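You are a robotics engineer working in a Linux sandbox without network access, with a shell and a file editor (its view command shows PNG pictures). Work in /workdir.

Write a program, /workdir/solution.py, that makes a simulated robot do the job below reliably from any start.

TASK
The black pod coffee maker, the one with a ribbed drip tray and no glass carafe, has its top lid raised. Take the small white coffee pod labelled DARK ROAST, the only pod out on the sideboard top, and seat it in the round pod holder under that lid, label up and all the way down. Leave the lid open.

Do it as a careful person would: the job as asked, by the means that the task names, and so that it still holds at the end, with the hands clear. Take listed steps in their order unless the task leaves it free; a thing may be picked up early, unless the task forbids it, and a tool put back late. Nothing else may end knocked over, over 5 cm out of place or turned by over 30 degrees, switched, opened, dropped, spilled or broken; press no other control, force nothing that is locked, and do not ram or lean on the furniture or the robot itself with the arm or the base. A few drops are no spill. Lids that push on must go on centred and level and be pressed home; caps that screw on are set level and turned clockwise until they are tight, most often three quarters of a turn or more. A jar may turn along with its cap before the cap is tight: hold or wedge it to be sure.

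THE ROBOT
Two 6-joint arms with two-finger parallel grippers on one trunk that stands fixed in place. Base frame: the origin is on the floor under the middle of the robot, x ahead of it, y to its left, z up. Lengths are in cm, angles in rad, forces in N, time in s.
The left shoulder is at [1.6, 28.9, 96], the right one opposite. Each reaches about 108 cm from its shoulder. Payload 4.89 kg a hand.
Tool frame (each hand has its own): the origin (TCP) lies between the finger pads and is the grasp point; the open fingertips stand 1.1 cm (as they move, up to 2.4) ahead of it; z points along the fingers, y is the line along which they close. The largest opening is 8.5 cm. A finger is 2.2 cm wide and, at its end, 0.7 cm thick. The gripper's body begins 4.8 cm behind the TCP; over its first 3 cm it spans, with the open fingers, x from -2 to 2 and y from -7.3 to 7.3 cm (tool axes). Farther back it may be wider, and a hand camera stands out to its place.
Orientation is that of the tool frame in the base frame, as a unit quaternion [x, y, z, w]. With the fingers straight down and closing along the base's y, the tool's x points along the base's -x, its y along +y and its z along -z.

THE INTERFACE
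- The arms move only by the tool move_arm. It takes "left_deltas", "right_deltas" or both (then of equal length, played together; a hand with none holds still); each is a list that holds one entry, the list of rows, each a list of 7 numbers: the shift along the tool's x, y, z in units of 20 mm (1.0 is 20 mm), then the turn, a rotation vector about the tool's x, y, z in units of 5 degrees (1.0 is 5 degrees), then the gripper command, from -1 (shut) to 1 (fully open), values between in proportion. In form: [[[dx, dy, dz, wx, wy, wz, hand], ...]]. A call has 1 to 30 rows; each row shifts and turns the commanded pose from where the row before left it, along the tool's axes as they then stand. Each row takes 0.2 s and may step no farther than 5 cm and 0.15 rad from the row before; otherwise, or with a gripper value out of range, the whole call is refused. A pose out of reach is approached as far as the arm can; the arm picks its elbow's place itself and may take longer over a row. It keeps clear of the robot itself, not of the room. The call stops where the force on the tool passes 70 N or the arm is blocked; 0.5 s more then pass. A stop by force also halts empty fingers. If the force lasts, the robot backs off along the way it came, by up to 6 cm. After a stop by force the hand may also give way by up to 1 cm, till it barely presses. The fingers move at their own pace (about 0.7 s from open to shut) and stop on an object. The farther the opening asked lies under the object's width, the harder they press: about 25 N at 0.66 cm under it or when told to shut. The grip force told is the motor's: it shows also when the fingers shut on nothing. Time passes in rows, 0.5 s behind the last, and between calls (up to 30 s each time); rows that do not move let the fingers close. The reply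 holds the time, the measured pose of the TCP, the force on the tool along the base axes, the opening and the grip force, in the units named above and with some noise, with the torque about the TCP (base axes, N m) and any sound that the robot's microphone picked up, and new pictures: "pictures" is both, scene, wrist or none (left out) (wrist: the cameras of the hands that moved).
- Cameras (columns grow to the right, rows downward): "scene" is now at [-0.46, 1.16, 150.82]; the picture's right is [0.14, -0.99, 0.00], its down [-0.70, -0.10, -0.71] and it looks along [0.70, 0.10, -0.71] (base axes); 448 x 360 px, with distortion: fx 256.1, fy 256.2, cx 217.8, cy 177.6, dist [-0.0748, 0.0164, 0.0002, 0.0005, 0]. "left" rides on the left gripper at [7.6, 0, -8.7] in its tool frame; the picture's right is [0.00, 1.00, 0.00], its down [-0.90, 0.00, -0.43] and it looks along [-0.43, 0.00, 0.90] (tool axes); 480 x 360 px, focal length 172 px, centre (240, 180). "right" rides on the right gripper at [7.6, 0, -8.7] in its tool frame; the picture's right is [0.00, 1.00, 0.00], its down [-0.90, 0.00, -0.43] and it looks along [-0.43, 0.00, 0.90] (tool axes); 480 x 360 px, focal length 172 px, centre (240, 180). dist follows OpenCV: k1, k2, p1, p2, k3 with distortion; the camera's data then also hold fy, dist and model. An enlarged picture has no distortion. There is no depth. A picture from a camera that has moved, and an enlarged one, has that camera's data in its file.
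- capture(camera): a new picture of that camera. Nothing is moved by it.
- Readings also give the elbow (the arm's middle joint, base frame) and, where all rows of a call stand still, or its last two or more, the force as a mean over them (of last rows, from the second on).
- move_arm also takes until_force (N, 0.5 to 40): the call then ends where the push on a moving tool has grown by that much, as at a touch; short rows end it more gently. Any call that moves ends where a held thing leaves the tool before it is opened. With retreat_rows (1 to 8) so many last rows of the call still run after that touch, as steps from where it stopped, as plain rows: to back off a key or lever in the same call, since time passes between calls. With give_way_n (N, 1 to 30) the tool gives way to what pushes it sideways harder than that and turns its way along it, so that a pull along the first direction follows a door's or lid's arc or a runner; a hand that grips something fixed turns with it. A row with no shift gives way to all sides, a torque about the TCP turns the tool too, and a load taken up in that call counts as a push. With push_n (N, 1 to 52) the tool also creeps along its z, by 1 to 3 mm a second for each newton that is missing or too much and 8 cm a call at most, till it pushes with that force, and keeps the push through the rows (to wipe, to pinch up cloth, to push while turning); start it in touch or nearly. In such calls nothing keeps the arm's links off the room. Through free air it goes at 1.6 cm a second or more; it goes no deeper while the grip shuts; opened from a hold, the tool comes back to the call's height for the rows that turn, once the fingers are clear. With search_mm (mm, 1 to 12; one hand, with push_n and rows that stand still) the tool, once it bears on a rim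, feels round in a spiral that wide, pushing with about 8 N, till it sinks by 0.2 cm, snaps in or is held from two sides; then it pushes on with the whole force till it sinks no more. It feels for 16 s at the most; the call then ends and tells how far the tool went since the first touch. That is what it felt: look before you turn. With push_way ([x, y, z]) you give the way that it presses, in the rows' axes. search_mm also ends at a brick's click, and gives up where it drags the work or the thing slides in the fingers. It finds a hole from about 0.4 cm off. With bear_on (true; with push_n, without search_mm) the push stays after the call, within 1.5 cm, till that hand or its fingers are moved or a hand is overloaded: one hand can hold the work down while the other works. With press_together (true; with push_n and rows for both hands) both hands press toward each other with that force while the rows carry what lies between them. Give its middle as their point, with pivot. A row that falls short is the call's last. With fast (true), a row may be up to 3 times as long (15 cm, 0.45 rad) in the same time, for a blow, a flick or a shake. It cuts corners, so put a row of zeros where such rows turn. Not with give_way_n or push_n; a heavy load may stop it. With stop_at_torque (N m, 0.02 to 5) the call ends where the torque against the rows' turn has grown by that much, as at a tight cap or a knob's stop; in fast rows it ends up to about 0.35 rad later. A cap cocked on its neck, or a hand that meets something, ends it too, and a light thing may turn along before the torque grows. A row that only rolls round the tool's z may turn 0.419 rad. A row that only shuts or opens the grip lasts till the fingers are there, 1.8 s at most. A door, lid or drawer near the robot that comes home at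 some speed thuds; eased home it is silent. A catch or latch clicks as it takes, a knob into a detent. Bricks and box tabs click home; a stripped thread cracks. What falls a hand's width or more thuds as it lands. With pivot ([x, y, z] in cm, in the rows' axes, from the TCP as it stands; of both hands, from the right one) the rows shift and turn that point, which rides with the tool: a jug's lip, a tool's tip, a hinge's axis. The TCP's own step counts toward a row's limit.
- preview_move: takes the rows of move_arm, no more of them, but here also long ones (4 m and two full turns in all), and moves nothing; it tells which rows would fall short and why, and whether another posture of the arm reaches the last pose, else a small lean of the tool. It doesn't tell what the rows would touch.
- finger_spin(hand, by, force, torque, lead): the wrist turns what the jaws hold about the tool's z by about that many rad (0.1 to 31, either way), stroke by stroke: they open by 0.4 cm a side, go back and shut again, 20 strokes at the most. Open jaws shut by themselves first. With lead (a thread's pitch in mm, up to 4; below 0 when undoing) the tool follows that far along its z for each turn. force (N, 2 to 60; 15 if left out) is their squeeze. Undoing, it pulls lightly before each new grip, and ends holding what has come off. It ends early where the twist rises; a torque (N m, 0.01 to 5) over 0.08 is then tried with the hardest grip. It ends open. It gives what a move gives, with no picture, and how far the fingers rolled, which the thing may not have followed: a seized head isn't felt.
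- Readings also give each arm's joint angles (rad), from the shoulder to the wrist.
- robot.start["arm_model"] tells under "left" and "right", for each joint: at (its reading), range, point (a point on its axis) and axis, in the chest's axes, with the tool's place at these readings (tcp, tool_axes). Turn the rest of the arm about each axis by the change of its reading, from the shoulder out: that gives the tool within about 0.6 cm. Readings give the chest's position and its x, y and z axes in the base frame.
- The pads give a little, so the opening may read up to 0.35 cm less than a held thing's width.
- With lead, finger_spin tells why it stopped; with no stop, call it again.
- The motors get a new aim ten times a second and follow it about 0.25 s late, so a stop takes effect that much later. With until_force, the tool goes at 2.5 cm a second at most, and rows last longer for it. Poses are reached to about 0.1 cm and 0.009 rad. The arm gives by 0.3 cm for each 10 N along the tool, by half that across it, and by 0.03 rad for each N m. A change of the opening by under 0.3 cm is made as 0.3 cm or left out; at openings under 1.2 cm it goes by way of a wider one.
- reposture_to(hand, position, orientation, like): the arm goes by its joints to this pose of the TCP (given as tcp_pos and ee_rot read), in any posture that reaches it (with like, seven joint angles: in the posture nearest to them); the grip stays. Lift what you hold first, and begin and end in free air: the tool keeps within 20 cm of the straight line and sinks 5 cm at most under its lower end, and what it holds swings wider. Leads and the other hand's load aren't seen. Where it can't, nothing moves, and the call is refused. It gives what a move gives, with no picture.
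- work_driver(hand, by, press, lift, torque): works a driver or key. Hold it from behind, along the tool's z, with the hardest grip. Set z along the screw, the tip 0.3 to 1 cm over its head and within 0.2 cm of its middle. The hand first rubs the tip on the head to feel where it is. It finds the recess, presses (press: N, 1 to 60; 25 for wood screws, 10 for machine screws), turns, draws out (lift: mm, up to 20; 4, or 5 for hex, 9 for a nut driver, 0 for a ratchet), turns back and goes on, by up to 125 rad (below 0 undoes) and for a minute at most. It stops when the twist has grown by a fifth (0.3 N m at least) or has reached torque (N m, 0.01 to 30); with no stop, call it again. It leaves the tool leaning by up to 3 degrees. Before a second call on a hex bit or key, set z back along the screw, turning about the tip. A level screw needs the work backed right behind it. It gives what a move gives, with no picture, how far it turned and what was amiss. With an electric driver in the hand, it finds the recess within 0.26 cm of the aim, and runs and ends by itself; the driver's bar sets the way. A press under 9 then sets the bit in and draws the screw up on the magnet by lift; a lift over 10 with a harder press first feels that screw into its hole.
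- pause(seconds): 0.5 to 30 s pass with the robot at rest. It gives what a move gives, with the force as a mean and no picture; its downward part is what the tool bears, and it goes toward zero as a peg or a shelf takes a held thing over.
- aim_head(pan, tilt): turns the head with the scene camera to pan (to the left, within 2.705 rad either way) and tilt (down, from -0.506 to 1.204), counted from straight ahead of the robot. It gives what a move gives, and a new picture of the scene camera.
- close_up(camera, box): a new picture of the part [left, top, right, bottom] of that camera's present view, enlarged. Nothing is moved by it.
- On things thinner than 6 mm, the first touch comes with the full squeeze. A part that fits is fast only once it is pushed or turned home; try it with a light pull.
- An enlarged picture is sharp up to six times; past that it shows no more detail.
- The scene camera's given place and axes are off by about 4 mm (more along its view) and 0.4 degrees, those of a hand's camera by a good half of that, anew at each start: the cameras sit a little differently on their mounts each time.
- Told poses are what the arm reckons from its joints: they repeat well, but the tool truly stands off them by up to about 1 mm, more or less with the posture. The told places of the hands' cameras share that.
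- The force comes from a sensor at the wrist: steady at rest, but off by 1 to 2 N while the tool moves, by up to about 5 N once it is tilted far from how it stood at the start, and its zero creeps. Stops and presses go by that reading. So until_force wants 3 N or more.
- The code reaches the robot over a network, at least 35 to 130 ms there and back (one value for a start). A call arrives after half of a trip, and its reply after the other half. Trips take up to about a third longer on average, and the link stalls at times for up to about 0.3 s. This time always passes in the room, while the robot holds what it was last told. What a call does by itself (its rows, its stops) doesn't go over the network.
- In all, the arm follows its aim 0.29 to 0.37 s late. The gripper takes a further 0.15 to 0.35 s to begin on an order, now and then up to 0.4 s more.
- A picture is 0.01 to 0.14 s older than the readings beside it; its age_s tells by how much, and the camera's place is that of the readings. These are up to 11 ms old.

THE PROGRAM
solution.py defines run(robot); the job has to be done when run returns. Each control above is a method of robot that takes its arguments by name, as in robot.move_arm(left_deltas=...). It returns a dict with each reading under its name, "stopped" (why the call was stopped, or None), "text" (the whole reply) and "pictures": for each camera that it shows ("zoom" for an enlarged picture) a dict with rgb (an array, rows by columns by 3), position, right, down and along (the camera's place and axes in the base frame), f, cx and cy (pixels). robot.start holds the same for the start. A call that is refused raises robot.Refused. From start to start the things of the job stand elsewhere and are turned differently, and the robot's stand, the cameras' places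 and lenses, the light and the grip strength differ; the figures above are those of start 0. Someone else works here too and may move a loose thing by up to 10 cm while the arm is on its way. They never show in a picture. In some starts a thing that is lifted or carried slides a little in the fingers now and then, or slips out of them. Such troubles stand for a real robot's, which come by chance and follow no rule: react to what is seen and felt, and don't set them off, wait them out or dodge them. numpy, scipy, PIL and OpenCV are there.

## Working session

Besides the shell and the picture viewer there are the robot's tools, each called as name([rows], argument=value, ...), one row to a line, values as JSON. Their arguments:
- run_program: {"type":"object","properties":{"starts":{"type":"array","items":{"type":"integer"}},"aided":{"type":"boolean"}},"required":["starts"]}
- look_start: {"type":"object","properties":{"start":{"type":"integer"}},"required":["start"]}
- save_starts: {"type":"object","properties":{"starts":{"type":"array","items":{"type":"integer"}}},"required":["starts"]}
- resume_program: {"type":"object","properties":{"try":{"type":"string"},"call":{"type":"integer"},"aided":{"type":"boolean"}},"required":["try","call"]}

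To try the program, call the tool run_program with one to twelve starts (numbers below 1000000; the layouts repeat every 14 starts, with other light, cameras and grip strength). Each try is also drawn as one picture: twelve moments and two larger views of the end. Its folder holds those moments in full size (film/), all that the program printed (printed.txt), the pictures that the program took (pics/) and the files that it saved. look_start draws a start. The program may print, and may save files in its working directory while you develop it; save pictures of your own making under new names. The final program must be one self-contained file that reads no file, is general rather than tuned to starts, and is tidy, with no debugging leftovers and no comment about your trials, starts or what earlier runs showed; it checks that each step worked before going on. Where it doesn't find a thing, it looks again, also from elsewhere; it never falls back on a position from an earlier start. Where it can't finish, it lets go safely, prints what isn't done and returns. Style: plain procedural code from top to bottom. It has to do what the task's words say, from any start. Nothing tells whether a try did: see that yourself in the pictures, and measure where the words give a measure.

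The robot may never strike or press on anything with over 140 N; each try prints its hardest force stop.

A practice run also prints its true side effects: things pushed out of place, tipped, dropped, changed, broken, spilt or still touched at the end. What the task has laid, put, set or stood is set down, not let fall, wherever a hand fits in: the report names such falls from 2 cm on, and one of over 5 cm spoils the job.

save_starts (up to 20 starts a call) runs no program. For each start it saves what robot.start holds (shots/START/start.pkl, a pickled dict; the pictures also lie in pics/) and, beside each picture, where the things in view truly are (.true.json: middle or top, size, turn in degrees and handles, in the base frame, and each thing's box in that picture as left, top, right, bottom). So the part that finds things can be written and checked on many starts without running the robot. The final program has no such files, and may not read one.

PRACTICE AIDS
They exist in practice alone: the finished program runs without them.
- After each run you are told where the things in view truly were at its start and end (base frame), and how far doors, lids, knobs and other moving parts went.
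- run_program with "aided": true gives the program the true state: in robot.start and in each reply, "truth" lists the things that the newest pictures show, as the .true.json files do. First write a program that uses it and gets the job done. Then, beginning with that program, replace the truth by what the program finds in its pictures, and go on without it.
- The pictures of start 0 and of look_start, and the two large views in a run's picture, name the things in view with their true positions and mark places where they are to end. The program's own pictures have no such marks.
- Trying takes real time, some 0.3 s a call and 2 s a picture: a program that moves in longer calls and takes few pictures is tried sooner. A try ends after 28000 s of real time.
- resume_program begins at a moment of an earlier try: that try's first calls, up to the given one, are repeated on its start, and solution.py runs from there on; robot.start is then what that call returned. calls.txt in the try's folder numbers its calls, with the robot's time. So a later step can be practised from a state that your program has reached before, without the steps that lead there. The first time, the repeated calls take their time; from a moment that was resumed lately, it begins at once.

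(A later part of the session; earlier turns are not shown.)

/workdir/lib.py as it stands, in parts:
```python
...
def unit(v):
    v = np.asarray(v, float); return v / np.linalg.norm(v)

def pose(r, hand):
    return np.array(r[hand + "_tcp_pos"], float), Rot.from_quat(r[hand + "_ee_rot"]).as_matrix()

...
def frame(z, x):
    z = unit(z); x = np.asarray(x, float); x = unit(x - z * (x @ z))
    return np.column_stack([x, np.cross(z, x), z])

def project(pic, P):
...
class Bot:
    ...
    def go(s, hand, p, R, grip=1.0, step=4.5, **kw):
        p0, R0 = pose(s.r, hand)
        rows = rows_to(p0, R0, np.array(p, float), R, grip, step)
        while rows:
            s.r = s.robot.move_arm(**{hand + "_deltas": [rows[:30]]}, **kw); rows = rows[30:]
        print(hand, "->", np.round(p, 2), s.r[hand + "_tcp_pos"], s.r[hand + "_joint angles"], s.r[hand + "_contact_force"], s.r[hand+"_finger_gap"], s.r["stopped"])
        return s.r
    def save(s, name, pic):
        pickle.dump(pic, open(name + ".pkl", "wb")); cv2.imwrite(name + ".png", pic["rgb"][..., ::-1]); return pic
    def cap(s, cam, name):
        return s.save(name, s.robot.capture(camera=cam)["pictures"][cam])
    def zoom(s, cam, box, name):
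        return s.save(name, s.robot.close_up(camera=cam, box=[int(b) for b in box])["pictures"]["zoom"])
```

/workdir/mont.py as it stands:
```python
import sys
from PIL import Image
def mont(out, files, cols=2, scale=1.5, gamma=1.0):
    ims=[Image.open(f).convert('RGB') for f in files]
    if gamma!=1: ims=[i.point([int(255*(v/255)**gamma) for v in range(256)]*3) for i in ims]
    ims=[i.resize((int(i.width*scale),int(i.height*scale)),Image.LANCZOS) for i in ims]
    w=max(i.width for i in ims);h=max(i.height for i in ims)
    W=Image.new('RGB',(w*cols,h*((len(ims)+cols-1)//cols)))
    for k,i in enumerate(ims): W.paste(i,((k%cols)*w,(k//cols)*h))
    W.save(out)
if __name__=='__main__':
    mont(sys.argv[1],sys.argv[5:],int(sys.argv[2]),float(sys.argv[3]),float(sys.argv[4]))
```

View /workdir/tmp/a.png

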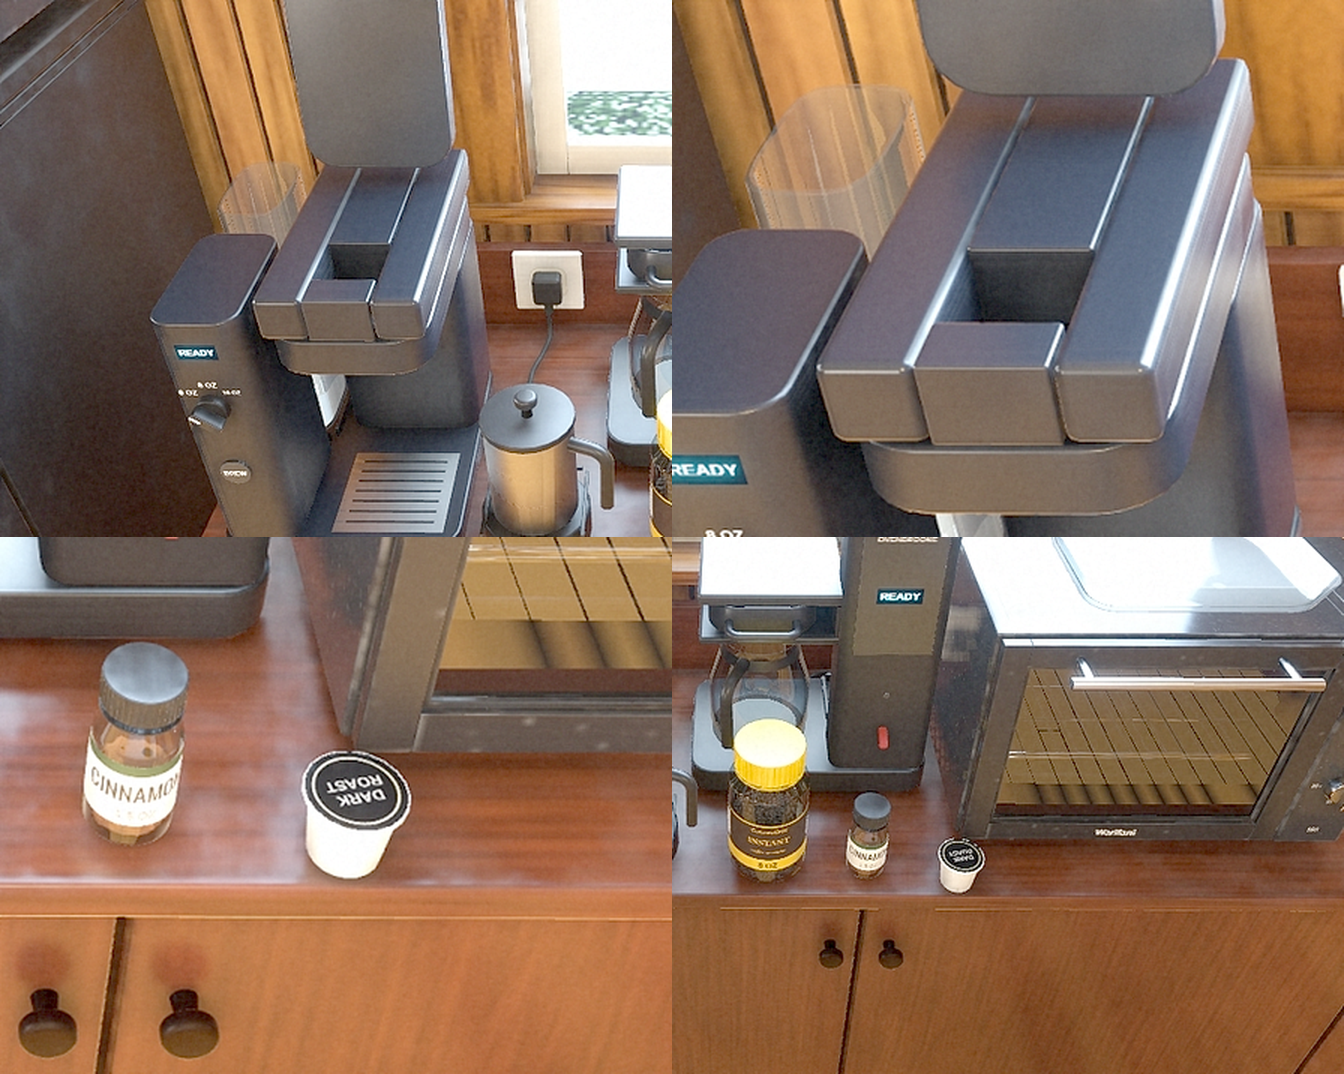

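```bash
cd /workdir; cat > solution.py <<'EOF'
import sys; sys.path.insert(0, "/workdir")
from lib import *
def run(robot):
    b = Bot(robot)
    D = frame([0,0,-1],[-1,0,0])
    b.go("right", [30, -45, 120], D)
    b.go("left", [60, 27, 118], D)
    for i, p in enumerate([[70,27,112],[76,27,110],[80.5,27,108],[80.5,27,115],[80.5,31,110],[80.5,23,110]]):
        b.go("left", p, D)
        b.r = robot.pause(seconds=0.5)
        pic = b.cap("left", f"v{i}")
        u, v = project(pic, [73,27,101])[0]
        w = 171.5*6.5/np.linalg.norm(pic["position"]-[73,27,101])
        b.zoom("left", [u-w*4/3, v-w, u+w*4/3, v+w], f"z{i}")
EOF
```

```text
(no output)
```

run_program(starts=[3])

```text
start 3: the program ran to its end; ended at 19 s after 26 calls; force stops 0; side effects: none; picture: runs/004_start3/film.png
truly, at the start (base frame, cm): coffee pod middle [66.8, -25.3, 72.2], turned 101.0 degrees; microwave start button middle [64.7, 59.4, 120.8], slid to -0.0 (shut 0.0, open 0.2); cup size dial middle [66.6, 39.0, 91.0], turned to 0.0 degrees (shut 0.0, open 100.0); microwave time dial middle [63.8, 61.6, 131.4], turned to 0.0 degrees (shut 0.0, open 330.0); microwave stop button middle [64.7, 63.8, 120.8], slid to -0.0 (shut 0.0, open 0.2); pod coffee maker lid middle [91.5, 27.0, 112.9], turned to 100.0 degrees (shut 0.0, open 100.0); toaster oven door middle [71.7, -44.6, 86.9], turned to -0.0 degrees (shut 0.0, open 88.0); coffee jar lid middle [70.5, -3.5, 86.6], turned -90.0 degrees; glass baking dish middle [84.0, -48.0, 103.0], turned -90.0 degrees; frother lid middle [72.0, 12.5, 86.6], turned -90.0 degrees; brew button middle [67.6, 39.0, 83.0], slid to -0.0 (shut 0.0, open 0.2)
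truly, at the end (base frame, cm): coffee pod middle [66.8, -25.3, 72.2], turned 101.0 degrees; pod holder top [75.0, 27.0, 97.2], turned -90.0 degrees; pod coffee maker lid middle [91.5, 27.0, 112.9], turned to 100.0 degrees (shut 0.0, open 100.0); pod coffee maker middle [81.5, 31.5, 85.7], turned -90.0 degrees; frother lid middle [72.0, 12.5, 86.6], turned -90.0 degrees; cup size dial middle [66.6, 39.0, 91.0], turned to 0.0 degrees (shut 0.0, open 100.0); pod coffee maker water tank middle [88.0, 39.0, 87.0], turned 0.0 degrees; filter basket middle [88.2, -2.8, 94.6], slid to 0.0 (shut 0.0, open 11.5); brew button middle [67.6, 39.0, 83.0], slid to -0.0 (shut 0.0, open 0.2); frother jug middle [71.2, 10.3, 79.5], turned -110.0 degrees; coffee jar lid middle [70.5, -3.5, 86.6], turned -90.0 degrees; coffee carafe middle [87.4, -1.8, 81.7], turned -115.0 degrees; milk frother base middle [72.0, 12.5, 72.1], turned -90.0 degrees; milk frother base plug middle [105.0, 14.0, 77.5], turned -90.0 degrees; milk frother base cord middle [91.9, 14.4, 70.8]; instant coffee jar middle [70.5, -3.5, 78.9], turned -90.0 degrees
truly, parts that move: microwave start button slides from 0 (shut) to 2 (open) mm: -0 at the start, -0 to -0 on the way, -0 at the end; cup size dial turns from 0 (shut) to 100 (open) degrees: 0 at the start, 0 to 0 on the way, 0 at the end; microwave time dial turns from 0 (shut) to 330 (open) degrees: 0 at the start, 0 to 0 on the way, 0 at the end; microwave stop button slides from 0 (shut) to 2 (open) mm: -0 at the start, -0 to -0 on the way, -0 at the end; pod coffee maker lid turns from 0 (shut) to 100 (open) degrees: 100 at the start, 100 to 100 on the way, 100 at the end; toaster oven door turns from 0 (shut) to 88 (open) degrees: -0 at the start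, -0 to -0 on the way, -0 at the end; brew button slides from 0 (shut) to 2 (open) mm: -0 at the start, -0 to -0 on the way, -0 at the end; filter basket slides from 0 (shut) to 115 (open) mm: 0 at the start, 0 to 0 on the way, 0 at the end
right -> [ 30 -45 120] [29.92, -44.91, 119.94] [-0.714, -0.668, 0.0, 1.854, 1.185, 1.567, -0.712] [-0.1, 0.6, 1.2] 8.53 None
left -> [ 60  27 118] [60.07, 27.02, 118.01] [0.03, 0.131, 0.0, 1.335, 1.464, 1.571, 0.028] [-0.4, -0.5, 0.1] 8.53 None
left -> [ 70  27 112] [69.98, 26.94, 111.98] [0.026, 0.367, 0.0, 1.19, 1.555, 1.571, 0.026] [-0.5, -0.4, 0.4] 8.53 None
left -> [ 76  27 110] [75.95, 27.02, 110.08] [0.023, 0.522, 0.0, 1.012, 1.532, 1.571, 0.023] [-0.6, -0.2, 0.7] 8.53 None
left -> [ 80.5  27.  108. ] [80.51, 27.0, 108.01] [0.021, 0.651, 0.0, 0.859, 1.508, 1.571, 0.021] [-0.5, -0.5, 0.0] 8.53 None
left -> [ 80.5  27.  115. ] [80.45, 26.99, 114.99] [0.021, 0.686, 0.0, 0.62, 1.306, 1.571, 0.021] [0.2, 0.1, -0.5] 8.53 None
left -> [ 80.5  31.  110. ] [80.6, 31.03, 110.01] [-0.033, 0.635, 0.0, 0.833, 1.466, 1.569, -0.033] [0.0, -0.7, 0.2] 8.53 None
left -> [ 80.5  23.  110. ] [80.47, 23.02, 109.97] [0.075, 0.682, 0.0, 0.754, 1.436, 1.574, 0.075] [-0.1, 0.3, -0.4] 8.53 None
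```

```bash
cd /workdir; d=runs/004_start3; python3 mont.py tmp/a.png 3 1.0 0.55 $d/z[0-5].png;  python3 mont.py tmp/b.png 3 1.0 0.7 $d/v[0-5].png; cat $d/pics/*true* | head -30
```

```text
cat: 'runs/004_start3/pics/*true*': No such file or directory
```

View /workdir/tmp/a.png

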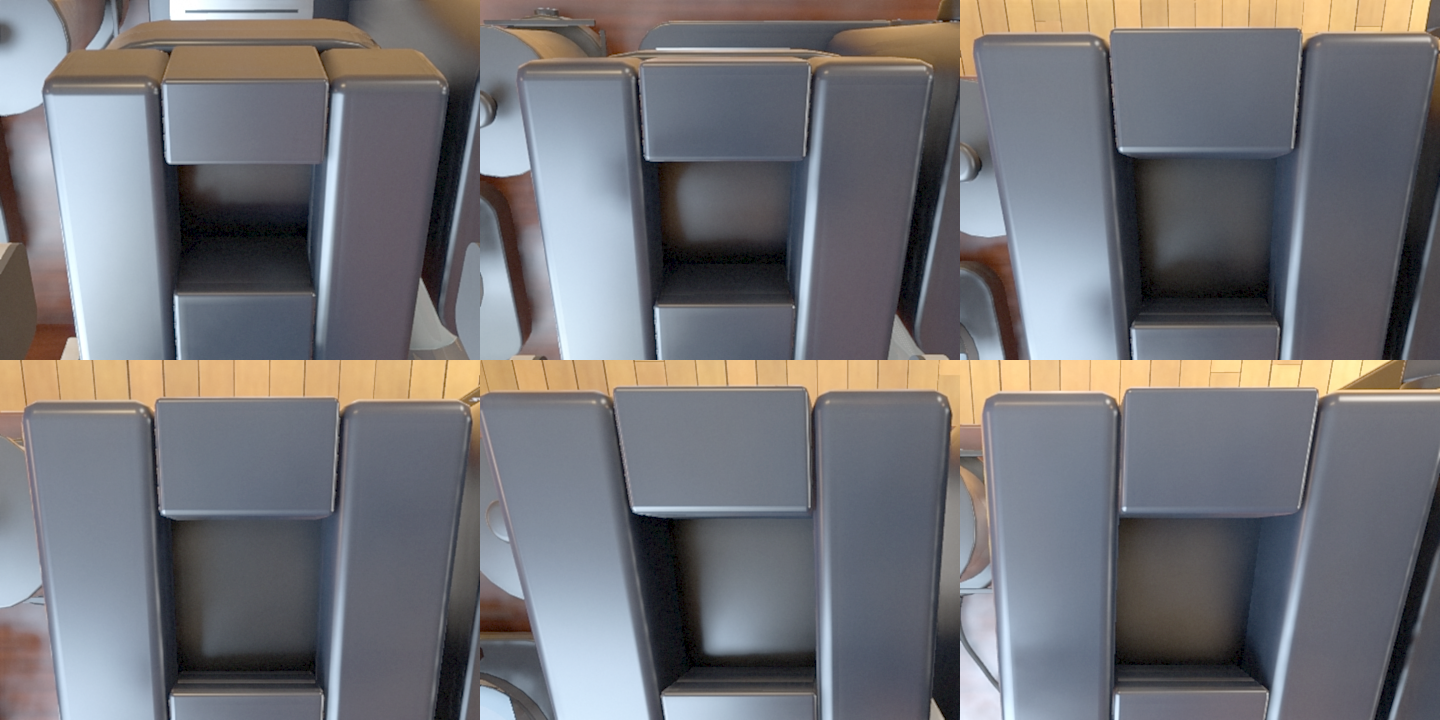

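View /workdir/tmp/b.png

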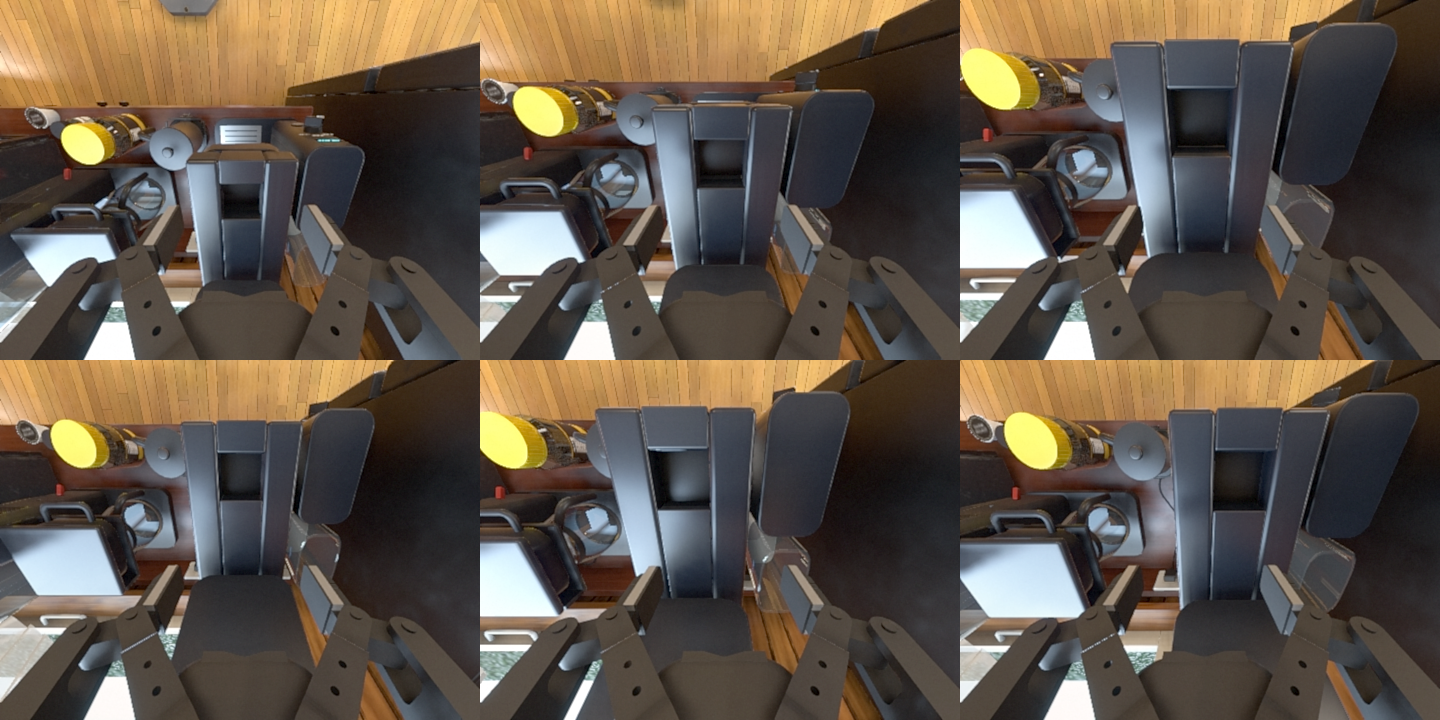

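```bash
cd /workdir; cat > solution.py <<'EOF'
import sys; sys.path.insert(0, "/workdir")
from lib import *
def run(robot):
    b = Bot(robot)
    D = frame([0,0,-1],[-1,0,0])
    b.go("right", [30, -45, 120], D)
    r = robot.aim_head(pan=0.0, tilt=0.65)
    T = {t["name"]: t for t in r["truth"]}
    b.go("left", [60, 27, 118], D)
    r = b.go("left", [82.5, 27, 105], D, pictures="wrist")
    T.update({t["name"]: t for t in r["truth"]})
    pic = b.cap("left", f"v0")
    u, v = project(pic, [75,27,101])[0]
    w = 171.5*4.5/np.linalg.norm(pic["position"]-[75,27,101])
    b.zoom("left", [u-w*4/3, v-w, u+w*4/3, v+w], f"z0")
    u, v = project(pic, [75,27,97])[0]
    w = 171.5*2.5/np.linalg.norm(pic["position"]-[75,27,97])
    b.zoom("left", [u-w*4/3, v-w, u+w*4/3, v+w], f"z1")
    b.go("left", [60, 27, 118], D)
    b.go("left", [30, 45, 120], D)
    for pan in (-0.6, 0, 0.5):
        r = robot.aim_head(pan=pan, tilt=0.65)
        T.update({t["name"]: t for t in r["truth"]})
    for t in T.values():
        t.pop("box", None); print(t)
EOF
```

```text
(no output)
```

run_program(starts=[3], aided=true)

```text
start 3: the program ran to its end; ended at 16 s after 12 calls; force stops 0; side effects: none; picture: runs/005_start3/film.png
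truly, at the start (base frame, cm): coffee pod middle [66.8, -25.3, 72.2], turned 101.0 degrees; microwave start button middle [64.7, 59.4, 120.8], slid to -0.0 (shut 0.0, open 0.2); cup size dial middle [66.6, 39.0, 91.0], turned to 0.0 degrees (shut 0.0, open 100.0); microwave time dial middle [63.8, 61.6, 131.4], turned to 0.0 degrees (shut 0.0, open 330.0); microwave stop button middle [64.7, 63.8, 120.8], slid to -0.0 (shut 0.0, open 0.2); pod coffee maker lid middle [91.5, 27.0, 112.9], turned to 100.0 degrees (shut 0.0, open 100.0); toaster oven door middle [71.7, -44.6, 86.9], turned to -0.0 degrees (shut 0.0, open 88.0); coffee jar lid middle [70.5, -3.5, 86.6], turned -90.0 degrees; glass baking dish middle [84.0, -48.0, 103.0], turned -90.0 degrees; frother lid middle [72.0, 12.5, 86.6], turned -90.0 degrees; brew button middle [67.6, 39.0, 83.0], slid to -0.0 (shut 0.0, open 0.2)
truly, at the end (base frame, cm): coffee pod middle [66.8, -25.3, 72.2], turned 101.0 degrees; pod holder top [75.0, 27.0, 97.2], turned -90.0 degrees; microwave time dial middle [63.8, 61.6, 131.4], turned to 0.0 degrees (shut 0.0, open 330.0)
truly, parts that move: microwave start button slides from 0 (shut) to 2 (open) mm: -0 at the start, -0 to -0 on the way, -0 at the end; cup size dial turns from 0 (shut) to 100 (open) degrees: 0 at the start, 0 to 0 on the way, 0 at the end; microwave time dial turns from 0 (shut) to 330 (open) degrees: 0 at the start, 0 to 0 on the way, 0 at the end; microwave stop button slides from 0 (shut) to 2 (open) mm: -0 at the start, -0 to -0 on the way, -0 at the end; pod coffee maker lid turns from 0 (shut) to 100 (open) degrees: 100 at the start, 100 to 100 on the way, 100 at the end; toaster oven door turns from 0 (shut) to 88 (open) degrees: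 -0 at the start, -0 to -0 on the way, -0 at the end; brew button slides from 0 (shut) to 2 (open) mm: -0 at the start, -0 to -0 on the way, -0 at the end; filter basket slides from 0 (shut) to 115 (open) mm: 0 at the start, 0 to 0 on the way, 0 at the end
1.0], 'handles': [[65.9, 39.0, 91.0]], 'moves': 'turns', 'axis': [1.0, 0.0, 0.0], 'pivot': [67.7, 39.0, 91.0], 'now': 0.0, 'shut_open': [0.0, 100.0]}
{'name': 'microwave time dial', 'centre': [63.8, 61.6, 131.4], 'handles': [[63.5, 61.6, 131.4]], 'moves': 'turns', 'axis': [1.0, 0.0, 0.0], 'pivot': [64.9, 61.6, 131.4], 'now': 0.0, 'shut_open': [0.0, 330.0]}
{'name': 'microwave stop button', 'centre': [64.7, 63.8, 120.8], 'handles': [[64.5, 63.8, 120.8]], 'moves': 'slides', 'axis': [1.0, 0.0, 0.0], 'now': -0.0, 'shut_open': [0.0, 0.2]}
{'name': 'pod coffee maker lid', 'centre': [91.5, 27.0, 112.9], 'handles': [[93.7, 27.0, 124.0]], 'moves': 'turns', 'axis': [0.0, 1.0, 0.0], 'pivot': [89.0, 27.0, 102.5], 'now': 100.0, 'shut_open': [0.0, 100.0]}
{'name': 'frother lid', 'centre': [72.0, 12.5, 86.6], 'size': [9.0, 9.0, 3.7], 'yaw': -90.0, 'tilt': 0, 'foot_top_z': [84.8, 88.5], 'handles': [[72.0, 12.5, 88.0]]}
{'name': 'brew button', 'centre': [67.6, 39.0, 83.0], 'handles': [[67.3, 39.0, 83.0]], 'moves': 'slides', 'axis': [1.0, 0.0, 0.0], 'now': -0.0, 'shut_open': [0.0, 0.2]}
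{'name': 'pod holder', 'top': [75.0, 27.0, 97.2], 'size': [5.4, 5.4], 'yaw': -90.0}
{'name': 'pod coffee maker', 'centre': [81.5, 31.5, 85.7], 'size': [23.5, 29.0, 31.4], 'yaw': -90.0, 'tilt': 0, 'foot_top_z': [70.0, 101.4]}
{'name': 'pod coffee maker water tank', 'centre': [88.0, 39.0, 87.0], 'size': [10.5, 6.2, 28.0], 'yaw': 0.0, 'tilt': 0, 'foot_top_z': [73.0, 101.0]}
{'name': 'filter basket', 'centre': [88.2, -2.8, 94.6], 'handles': [[79.9, -2.8, 95.3]], 'moves': 'slides', 'axis': [-1.0, 0.0, 0.0], 'now': 0.0, 'shut_open': [0.0, 11.5]}
{'name': 'frother jug', 'centre': [71.2, 10.3, 79.5], 'size': [13.2, 8.6, 11.5], 'yaw': -110.0, 'tilt': 0, 'foot_top_z': [73.8, 85.3]}
{'name': 'coffee jar lid', 'centre': [70.5, -3.5, 86.6], 'size': [7.7, 7.6, 3.0], 'yaw': -90.0, 'tilt': 0, 'foot_top_z': [85.1, 88.1]}
{'name': 'milk frother base plug', 'centre': [105.0, 14.0, 77.5], 'size': [3.6, 4.0, 4.3], 'yaw': -90.0, 'tilt': 90, 'foot_top_z': [75.5, 79.5]}
{'name': 'milk frother base', 'centre': [72.0, 12.5, 72.1], 'size': [11.0, 11.0, 4.3], 'yaw': -90.0, 'tilt': 0, 'foot_top_z': [70.0, 74.3]}
{'name': 'milk frother base cord', 'centre': [91.9, 14.4, 70.8], 'corners': [[104.0, 14.0, 72.3], [104.0, 14.1, 73.1], [77.6, 12.5, 71.5], [77.6, 12.5, 71.5]], 'top_z': 74.5}
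{'name': 'coffee carafe', 'centre': [87.4, -1.8, 81.7], 'size': [12.8, 17.1, 15.1], 'yaw': -115.0, 'tilt': 0, 'foot_top_z': [74.2, 89.3]}
```

```bash
cd /workdir; d=runs/005_start3; cat $d/printed.txt | cut -c1-220 | head -12;  python3 mont.py tmp/a.png 3 1.0 0.5 $d/v0.png $d/z[0-1].png
```

```text
right -> [ 30 -45 120] [29.92, -44.91, 119.94] [-0.714, -0.668, 0.0, 1.854, 1.185, 1.567, -0.712] [-0.1, 0.6, 1.2] 8.53 None
left -> [ 60  27 118] [60.05, 26.99, 117.98] [0.03, 0.131, 0.0, 1.335, 1.464, 1.571, 0.028] [-0.5, -0.6, 0.5] 8.53 None
left -> [ 82.5  27.  105. ] [82.48, 27.05, 105.12] [0.021, 0.71, 0.0, 0.834, 1.541, 1.571, 0.019] [-0.4, -0.6, 0.8] 8.53 None
left -> [ 60  27 118] [59.91, 26.94, 117.78] [0.031, 0.124, 0.0, 1.349, 1.477, 1.571, 0.03] [-0.4, -0.5, -0.2] 8.53 None
left -> [ 30  45 120] [30.02, 44.84, 119.98] [-0.71, -0.667, 0.0, 1.852, 1.187, 1.566, -0.71] [0.1, -0.1, 0.0] 8.53 None
{'name': 'coffee pod', 'centre': [66.8, -25.3, 72.2], 'size': [5.0, 5.0, 4.4], 'yaw': 101.0, 'tilt': 0, 'foot_top_z': [70.0, 74.4]}
{'name': 'microwave start button', 'centre': [64.7, 59.4, 120.8], 'handles': [[64.5, 59.4, 120.8]], 'moves': 'slides', 'axis': [1.0, 0.0, 0.0], 'now': -0.0, 'shut_open': [0.0, 0.2]}
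{'name': 'cup size dial', 'centre': [66.6, 39.0, 91.0], 'handles': [[65.9, 39.0, 91.0]], 'moves': 'turns', 'axis': [1.0, 0.0, 0.0], 'pivot': [67.7, 39.0, 91.0], 'now': 0.0, 'shut_open': [0.0, 100.0]}
{'name': 'microwave time dial', 'centre': [63.8, 61.6, 131.4], 'handles': [[63.5, 61.6, 131.4]], 'moves': 'turns', 'axis': [1.0, 0.0, 0.0], 'pivot': [64.9, 61.6, 131.4], 'now': 0.0, 'shut_open': [0.0, 330.0]}
{'name': 'microwave stop button', 'centre': [64.7, 63.8, 120.8], 'handles': [[64.5, 63.8, 120.8]], 'moves': 'slides', 'axis': [1.0, 0.0, 0.0], 'now': -0.0, 'shut_open': [0.0, 0.2]}
{'name': 'pod coffee maker lid', 'centre': [91.5, 27.0, 112.9], 'handles': [[93.7, 27.0, 124.0]], 'moves': 'turns', 'axis': [0.0, 1.0, 0.0], 'pivot': [89.0, 27.0, 102.5], 'now': 100.0, 'shut_open': [0.0, 100.0]}
{'name': 'frother lid', 'centre': [72.0, 12.5, 86.6], 'size': [9.0, 9.0, 3.7], 'yaw': -90.0, 'tilt': 0, 'foot_top_z': [84.8, 88.5], 'handles': [[72.0, 12.5, 88.0]]}
```

View /workdir/tmp/a.png

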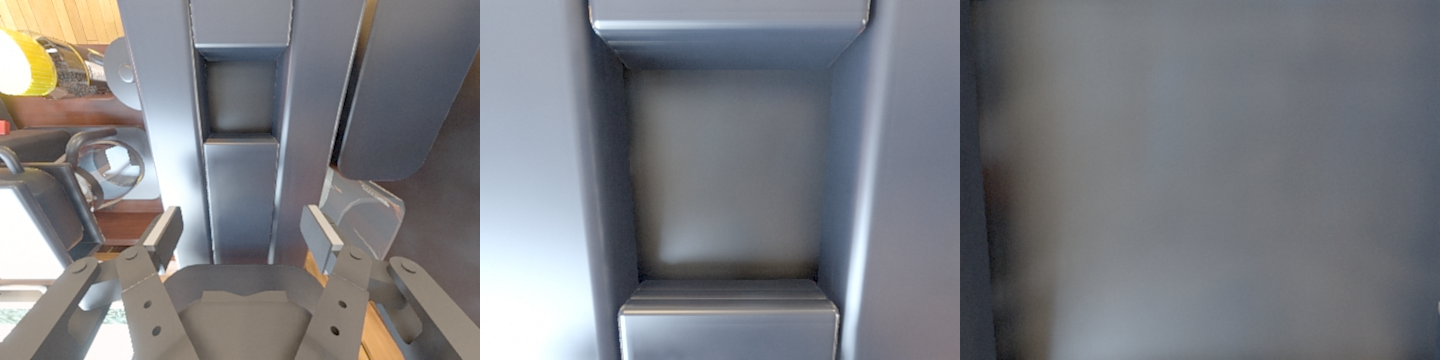

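View /workdir/runs/005_start3/film.png

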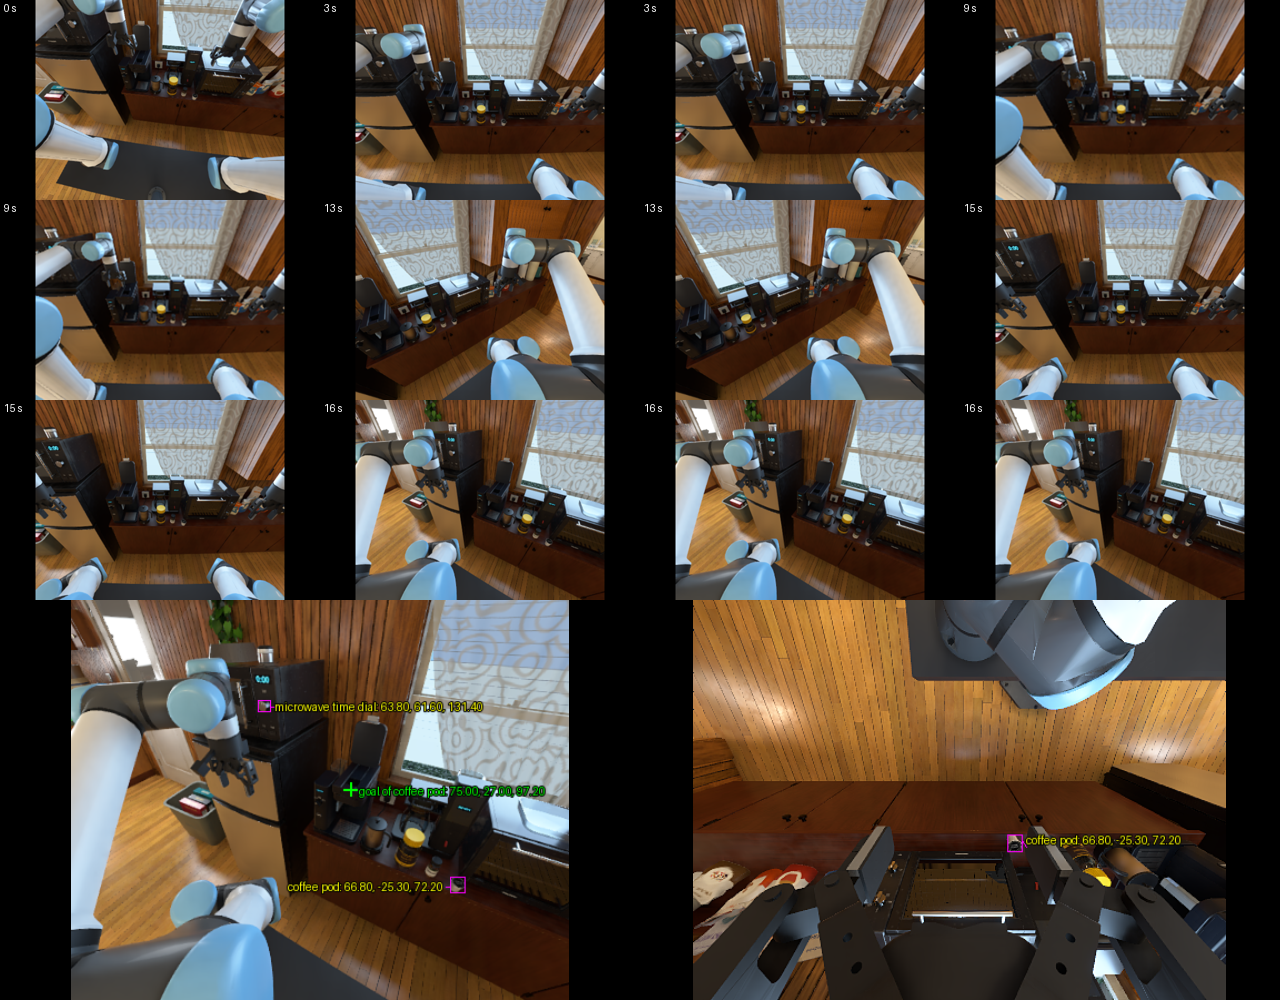

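```bash
cd /workdir; cat > kin.py <<'EOF'
import pickle, numpy as np
from lib import *
from scipy.optimize import least_squares
S = pickle.load(open('/workdir/shots/0/start.pkl','rb'))
M = S['arm_model']; CH = np.array(S['chest position'])
J = [0,1,3,4,5,6]
def fk(hand, q):
    m = M[hand]; R = np.eye(3); t = np.zeros(3); pts=[]
    for j, a in zip(J, q):
        p = np.array(m['point'][j]); ax = np.array(m['axis'][j])
        pts.append(R@p+t+CH)
        Rj = Rot.from_rotvec(unit(ax)*(a-m['at'][j])).as_matrix()
        t = R@(p-Rj@p)+t; R = R@Rj
    return R@np.array(m['tcp'])+t+CH, R@np.array(m['tool_axes']).T, np.array(pts)
def ik(hand, p, R, q0):
    def f(q):
        a,B,_ = fk(hand,q)
        return np.r_[a-p, 20*Rot.from_matrix(R.T@B).as_rotvec()]
    s = least_squares(f, q0)
    return s.x, np.linalg.norm(s.fun)
def tool(az, th, top):
    az, th = np.radians([az, th])
    z = [np.sin(th)*np.cos(az), np.sin(th)*np.sin(az), -np.cos(th)]
    x = np.array([np.cos(th)*np.cos(az), np.cos(th)*np.sin(az), np.sin(th)])
    return frame(z, x if top else -x)
if __name__=='__main__':
    np.set_printoptions(precision=2, suppress=True)
    for p in ([75,27,103],[75,32,103],[80,27,103],[80,32,103],[80,32,109]):
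        for th in (35,45,55,65):
            print(p, th, end=' | ')
            for az in (15,25,35,45,55,65):
                q,e = ik('right', np.array(p,float), tool(az,th,False), [0.7,0.6,0.8,2,1.57,0])
                print(f'az{az}: elbow {q[2]:.2f} q6 {q[5]:.2f}' if e<0.01 else f'az{az}: short {e:.1f}      ', end='; ')
            print()
    for p in ([62,-41,75],[73,-22,75],[67,-45,75]):
        for az in (-20,0,20):
            q,e = ik('right', np.array(p,float), tool(az,55,False), [0.,0.6,1.5,2,1.57,0])
            print(p,az,q,round(e,2), fk('right',q)[2][[2,3,4]].round(0).tolist())
EOF
python3 kin.py
cat > solution.py <<'EOF'
import sys; sys.path.insert(0, "/workdir")
from lib import *
def run(robot):
    b = Bot(robot)
    D = frame([0,0,-1],[-1,0,0])
    b.go("left", [30, 45, 120], D)
    r = robot.aim_head(pan=0.0, tilt=0.65)
    sc = r["pictures"]["scene"]
    v = sc["along"]; c = sc["position"] + 50*v
    def shot(name):
        b.r = robot.pause(seconds=0.5)
        p, R = pose(b.r, "right")
        u, w = project(sc, p - 9*R[:,2])[0]
        s = sc["f"]*15/50
        z = robot.close_up(camera="scene", box=[int(u-s*1.25), int(w-s), int(u+s*1.25), int(w+s)])["pictures"]["zoom"]
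        z["p"], z["R"], z["gap"] = p, R, b.r["right_finger_gap"]
        b.save(name, z)
    z = sc["down"]
    R1 = frame(z, -v)
    b.go("right", [40,-15,120], D)
    b.go("right", c + 9*z, R1); shot("f85")
    b.go("right", c + 9*z, R1, grip=6.4/4.25-1); b.r = robot.pause(seconds=1); shot("f64")
    b.go("right", c + 9*z, R1, grip=5.0/4.25-1); b.r = robot.pause(seconds=1); shot("f50")
    R2 = frame(z, sc["right"])
    b.go("right", c + 9*z, R2, grip=5.0/4.25-1); shot("s50")
EOF
```

```text
[75, 27, 103] 35 | az15: elbow 0.49 q6 0.37; az25: elbow 0.58 q6 0.20; az35: elbow 0.64 q6 0.04; az45: elbow 0.66 q6 -0.13; az55: elbow 0.65 q6 -0.30; az65: elbow 0.60 q6 -0.48; 
[75, 27, 103] 45 | az15: elbow 0.71 q6 0.34; az25: elbow 0.79 q6 0.18; az35: elbow 0.84 q6 0.03; az45: elbow 0.86 q6 -0.12; az55: elbow 0.85 q6 -0.27; az65: elbow 0.81 q6 -0.44; 
[75, 27, 103] 55 | az15: elbow 0.83 q6 0.29; az25: elbow 0.91 q6 0.15; az35: elbow 0.97 q6 0.03; az45: elbow 0.99 q6 -0.10; az55: elbow 0.98 q6 -0.23; az65: elbow 0.94 q6 -0.38; 
[75, 27, 103] 65 | az15: elbow 0.88 q6 0.22; az25: elbow 0.97 q6 0.12; az35: elbow 1.03 q6 0.02; az45: elbow 1.05 q6 -0.08; az55: elbow 1.04 q6 -0.18; az65: elbow 1.00 q6 -0.29; 
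[75, 32, 103] 35 | az15: short 0.9      ; az25: short 0.2      ; az35: elbow 0.23 q6 0.07; az45: elbow 0.29 q6 -0.09; az55: elbow 0.28 q6 -0.26; az65: elbow 0.17 q6 -0.43; 
[75, 32, 103] 45 | az15: elbow 0.35 q6 0.38; az25: elbow 0.50 q6 0.22; az35: elbow 0.59 q6 0.07; az45: elbow 0.62 q6 -0.08; az55: elbow 0.62 q6 -0.24; az65: elbow 0.57 q6 -0.40; 
[75, 32, 103] 55 | az15: elbow 0.54 q6 0.32; az25: elbow 0.67 q6 0.18; az35: elbow 0.75 q6 0.05; az45: elbow 0.78 q6 -0.07; az55: elbow 0.78 q6 -0.20; az65: elbow 0.74 q6 -0.34; 
[75, 32, 103] 65 | az15: elbow 0.61 q6 0.25; az25: elbow 0.74 q6 0.14; az35: elbow 0.82 q6 0.04; az45: elbow 0.86 q6 -0.05; az55: elbow 0.85 q6 -0.15; az65: elbow 0.81 q6 -0.26; 
[80, 27, 103] 35 | az15: short 0.6      ; az25: elbow 0.11 q6 0.17; az35: elbow 0.26 q6 0.01; az45: elbow 0.29 q6 -0.16; az55: elbow 0.25 q6 -0.33; az65: short 0.0      ; 
[80, 27, 103] 45 | az15: elbow 0.42 q6 0.31; az25: elbow 0.54 q6 0.16; az35: elbow 0.61 q6 0.01; az45: elbow 0.63 q6 -0.14; az55: elbow 0.60 q6 -0.30; az65: elbow 0.54 q6 -0.46; 
[80, 27, 103] 55 | az15: elbow 0.60 q6 0.26; az25: elbow 0.71 q6 0.13; az35: elbow 0.77 q6 0.00; az45: elbow 0.78 q6 -0.12; az55: elbow 0.77 q6 -0.25; az65: elbow 0.71 q6 -0.40; 
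[80, 27, 103] 65 | az15: elbow 0.67 q6 0.20; az25: elbow 0.78 q6 0.10; az35: elbow 0.84 q6 0.00; az45: elbow 0.86 q6 -0.09; az55: elbow 0.84 q6 -0.19; az65: elbow 0.78 q6 -0.31; 
[80, 32, 103] 35 | az15: short 3.2      ; az25: short 2.5      ; az35: short 2.0      ; az45: short 1.8      ; az55: short 1.9      ; az65: short 2.3      ; 
[80, 32, 103] 45 | az15: short 1.4      ; az25: short 0.5      ; az35: elbow 0.13 q6 0.04; az45: elbow 0.22 q6 -0.11; az55: elbow 0.18 q6 -0.26; az65: short 0.2      ; 
[80, 32, 103] 55 | az15: short 0.1      ; az25: elbow 0.36 q6 0.16; az35: elbow 0.48 q6 0.03; az45: elbow 0.52 q6 -0.09; az55: elbow 0.50 q6 -0.22; az65: elbow 0.42 q6 -0.36; 
[80, 32, 103] 65 | az15: elbow 0.25 q6 0.22; az25: elbow 0.48 q6 0.12; az35: elbow 0.59 q6 0.02; az45: elbow 0.62 q6 -0.07; az55: elbow 0.61 q6 -0.17; az65: elbow 0.53 q6 -0.28; 
[80, 32, 109] 35 | az15: short 4.3      ; az25: short 3.6      ; az35: short 3.2      ; az45: short 3.0      ; az55: short 3.1      ; az65: short 3.5      ; 
[80, 32, 109] 45 | az15: short 2.5      ; az25: short 1.6      ; az35: short 1.0      ; az45: short 0.7      ; az55: short 0.9      ; az65: short 1.4      ; 
[80, 32, 109] 55 | az15: short 1.0      ; az25: elbow 0.13 q6 0.16; az35: elbow 0.33 q6 0.03; az45: elbow 0.39 q6 -0.09; az55: elbow 0.36 q6 -0.22; az65: elbow 0.24 q6 -0.36; 
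[80, 32, 109] 65 | az15: short 0.2      ; az25: elbow 0.39 q6 0.12; az35: elbow 0.51 q6 0.02; az45: elbow 0.55 q6 -0.07; az55: elbow 0.53 q6 -0.17; az65: elbow 0.44 q6 -0.28; 
[62, -41, 75] -20 [-0.15  0.98  2.3   4.23  1.73  0.11] 0.0 [[41.0, -47.0, 120.0], [36.0, -46.0, 81.0], [38.0, -33.0, 81.0]]
[62, -41, 75] 0 [-0.35  0.99  2.35  4.28  1.28 -0.21] 0.0 [[40.0, -54.0, 119.0], [32.0, -51.0, 81.0], [37.0, -39.0, 81.0]]
[62, -41, 75] 20 [-0.52  0.95  2.36  4.06  0.9  -0.59] 0.0 [[36.0, -58.0, 121.0], [31.0, -55.0, 82.0], [37.0, -44.0, 82.0]]
[73, -22, 75] -20 [0.26 1.   1.85 3.71 2.06 0.38] 0.0 [[40.0, -32.0, 119.0], [51.0, -29.0, 81.0], [48.0, -17.0, 81.0]]
[73, -22, 75] 0 [0.14 1.   1.94 3.89 1.68 0.08] 0.0 [[41.0, -36.0, 119.0], [49.0, -35.0, 81.0], [47.0, -23.0, 81.0]]
[73, -22, 75] 20 [-0.    0.99  1.98  3.89  1.28 -0.21] 0.0 [[41.0, -41.0, 119.0], [48.0, -41.0, 81.0], [48.0, -29.0, 81.0]]
[67, -45, 75] -20 [-0.23  0.97  2.18  4.11  1.67  0.07] 0.0 [[40.0, -49.0, 120.0], [40.0, -49.0, 81.0], [43.0, -37.0, 81.0]]
[67, -45, 75] 0 [-0.4   0.97  2.22  4.11  1.24 -0.24] 0.0 [[39.0, -55.0, 120.0], [37.0, -54.0, 81.0], [42.0, -43.0, 81.0]]
[67, -45, 75] 20 [-0.54  0.93  2.21  3.88  0.88 -0.62] 0.0 [[36.0, -59.0, 121.0], [35.0, -59.0, 82.0], [42.0, -48.0, 82.0]]
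```

run_program(starts=[0])

```text
start 0: the program ran to its end; ended at 21 s after 17 calls; force stops 0; side effects: none; picture: runs/006_start0/film.png
truly, at the start (base frame, cm): coffee pod middle [73.5, -30.1, 72.2], turned 30.0 degrees
truly, at the end (base frame, cm): coffee pod middle [73.5, -30.1, 72.2], turned 30.0 degrees; microwave start button middle [69.7, 64.5, 120.8], slid to -0.0 (shut 0.0, open 0.2)
truly, parts that move: microwave start button slides from 0 (shut) to 2 (open) mm: -0 at the start, -0 to -0 on the way, -0 at the end
left -> [ 30  45 120] [29.99, 44.94, 120.02] [-0.716, -0.667, 0.0, 1.85, 1.183, 1.566, -0.716] [0.2, -0.2, 0.7] 8.51 None
right -> [ 40 -15 120] [39.98, -15.04, 120.02] [0.358, -0.176, 0.0, 1.585, 1.41, 1.571, 0.358] [-0.2, 0.1, 0.5] 8.51 None
right -> [3.4540e+01 1.0000e-02 1.1454e+02] [34.54, 0.02, 114.52] [0.546, 0.267, 0.0, 1.248, 0.937, 1.248, 0.45] [-0.5, 0.6, 0.8] 8.51 None
right -> [3.4540e+01 1.0000e-02 1.1454e+02] [34.53, 0.02, 114.54] [0.548, 0.271, 0.0, 1.243, 0.932, 1.251, 0.456] [-0.4, 0.9, 0.8] 6.4 None
right -> [3.4540e+01 1.0000e-02 1.1454e+02] [34.54, 0.01, 114.54] [0.546, 0.262, 0.0, 1.251, 0.946, 1.25, 0.454] [-0.5, 0.6, 0.0] 5.0 None
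right -> [3.4540e+01 1.0000e-02 1.1454e+02] [34.54, 0.01, 114.55] [0.55, 0.269, 0.0, 1.244, 0.937, 1.253, -1.119] [-0.9, 0.8, 0.4] 5.04 None
```

```bash
cd /workdir; cat > t1.py <<'EOF'
from lib import *
outs=[]
for n,ax in [("f64",1),("s50",0)]:
    z=pickle.load(open(f"runs/006_start0/{n}.pkl","rb"))
    s=25
    A,B=np.meshgrid(np.arange(-14*s,14*s)/s, np.arange(-24*s,4*s)/s)
    P=z["p"]+A.reshape(-1,1)*z["R"][:,ax]+B.reshape(-1,1)*z["R"][:,2]
    uv=project(z,P).reshape(*A.shape,2).astype(np.float32)
    im=cv2.remap(z["rgb"],uv[...,0],uv[...,1],cv2.INTER_CUBIC)
    im=(255*(im/255)**0.55).astype(np.uint8)
    for a in range(-14,14,2):
        cv2.line(im,((a+14)*s,0),((a+14)*s,2000),(0,255,0) if a==0 else (255,255,0),1); cv2.putText(im,str(a),((a+14)*s,12),0,0.45,(255,0,0),1)
    for a in range(-24,4,2):
        cv2.line(im,(0,(a+24)*s),(2000,(a+24)*s),(0,255,0) if a==0 else (255,255,0),1); cv2.putText(im,str(a),(0,(a+24)*s),0,0.45,(255,0,0),1)
    outs.append(im)
cv2.imwrite("tmp/a.png",np.hstack(outs)[...,::-1])
EOF
python3 t1.py
```

```text
(no output)
```

View /workdir/tmp/a.png

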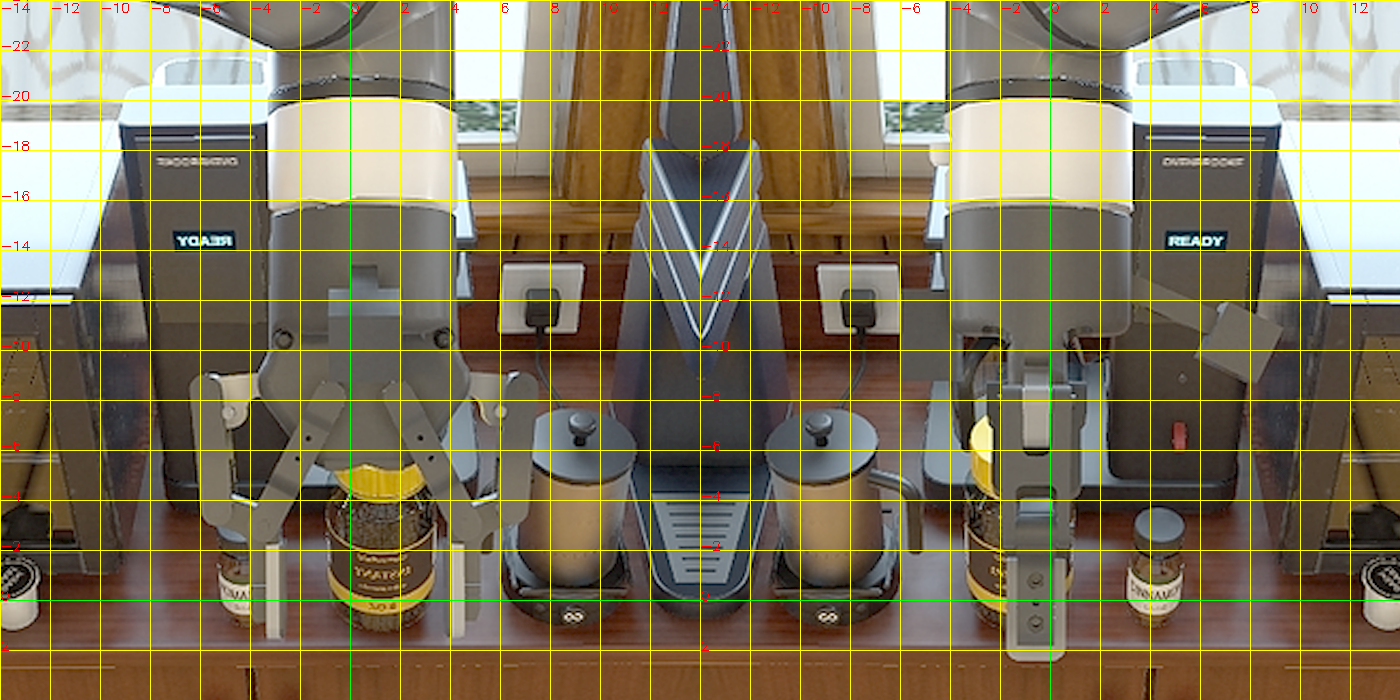

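```bash
cd /workdir; cat > solution.py <<'EOF'
import sys; sys.path.insert(0, "/workdir")
from lib import *
from kin import tool
def run(robot):
    b = Bot(robot)
    D = frame([0,0,-1],[-1,0,0])
    T = {}
    b.go("left", [30, 45, 120], D)
    b.go("right", [40,-25,110], D)
    b.go("right", [45,-25,100], tool(95,0,False))
    b.go("right", [50,-25,100], tool(-20,20,True))
    b.go("right", [50,-25,95], tool(20,55,True))
    for i,(p,az) in enumerate([([60,-25,88],20),([63,-22,80],20),([60,-40,80],15),([62,-8,92],25),([68,20,108],55)]):
        r = b.go("right", p, tool(az,55,True), pictures="wrist")
        T.update({t["name"]: t for t in r["truth"]})
        b.r = robot.pause(seconds=0.5)
        b.cap("right", f"v{i}")
    for t in T.values():
        t.pop("box", None); print(*[f"{k}={v}" for k,v in t.items() if k in ("name","centre","size","top","foot_top_z","handles","pivot")])
EOF
```

```text
(no output)
```

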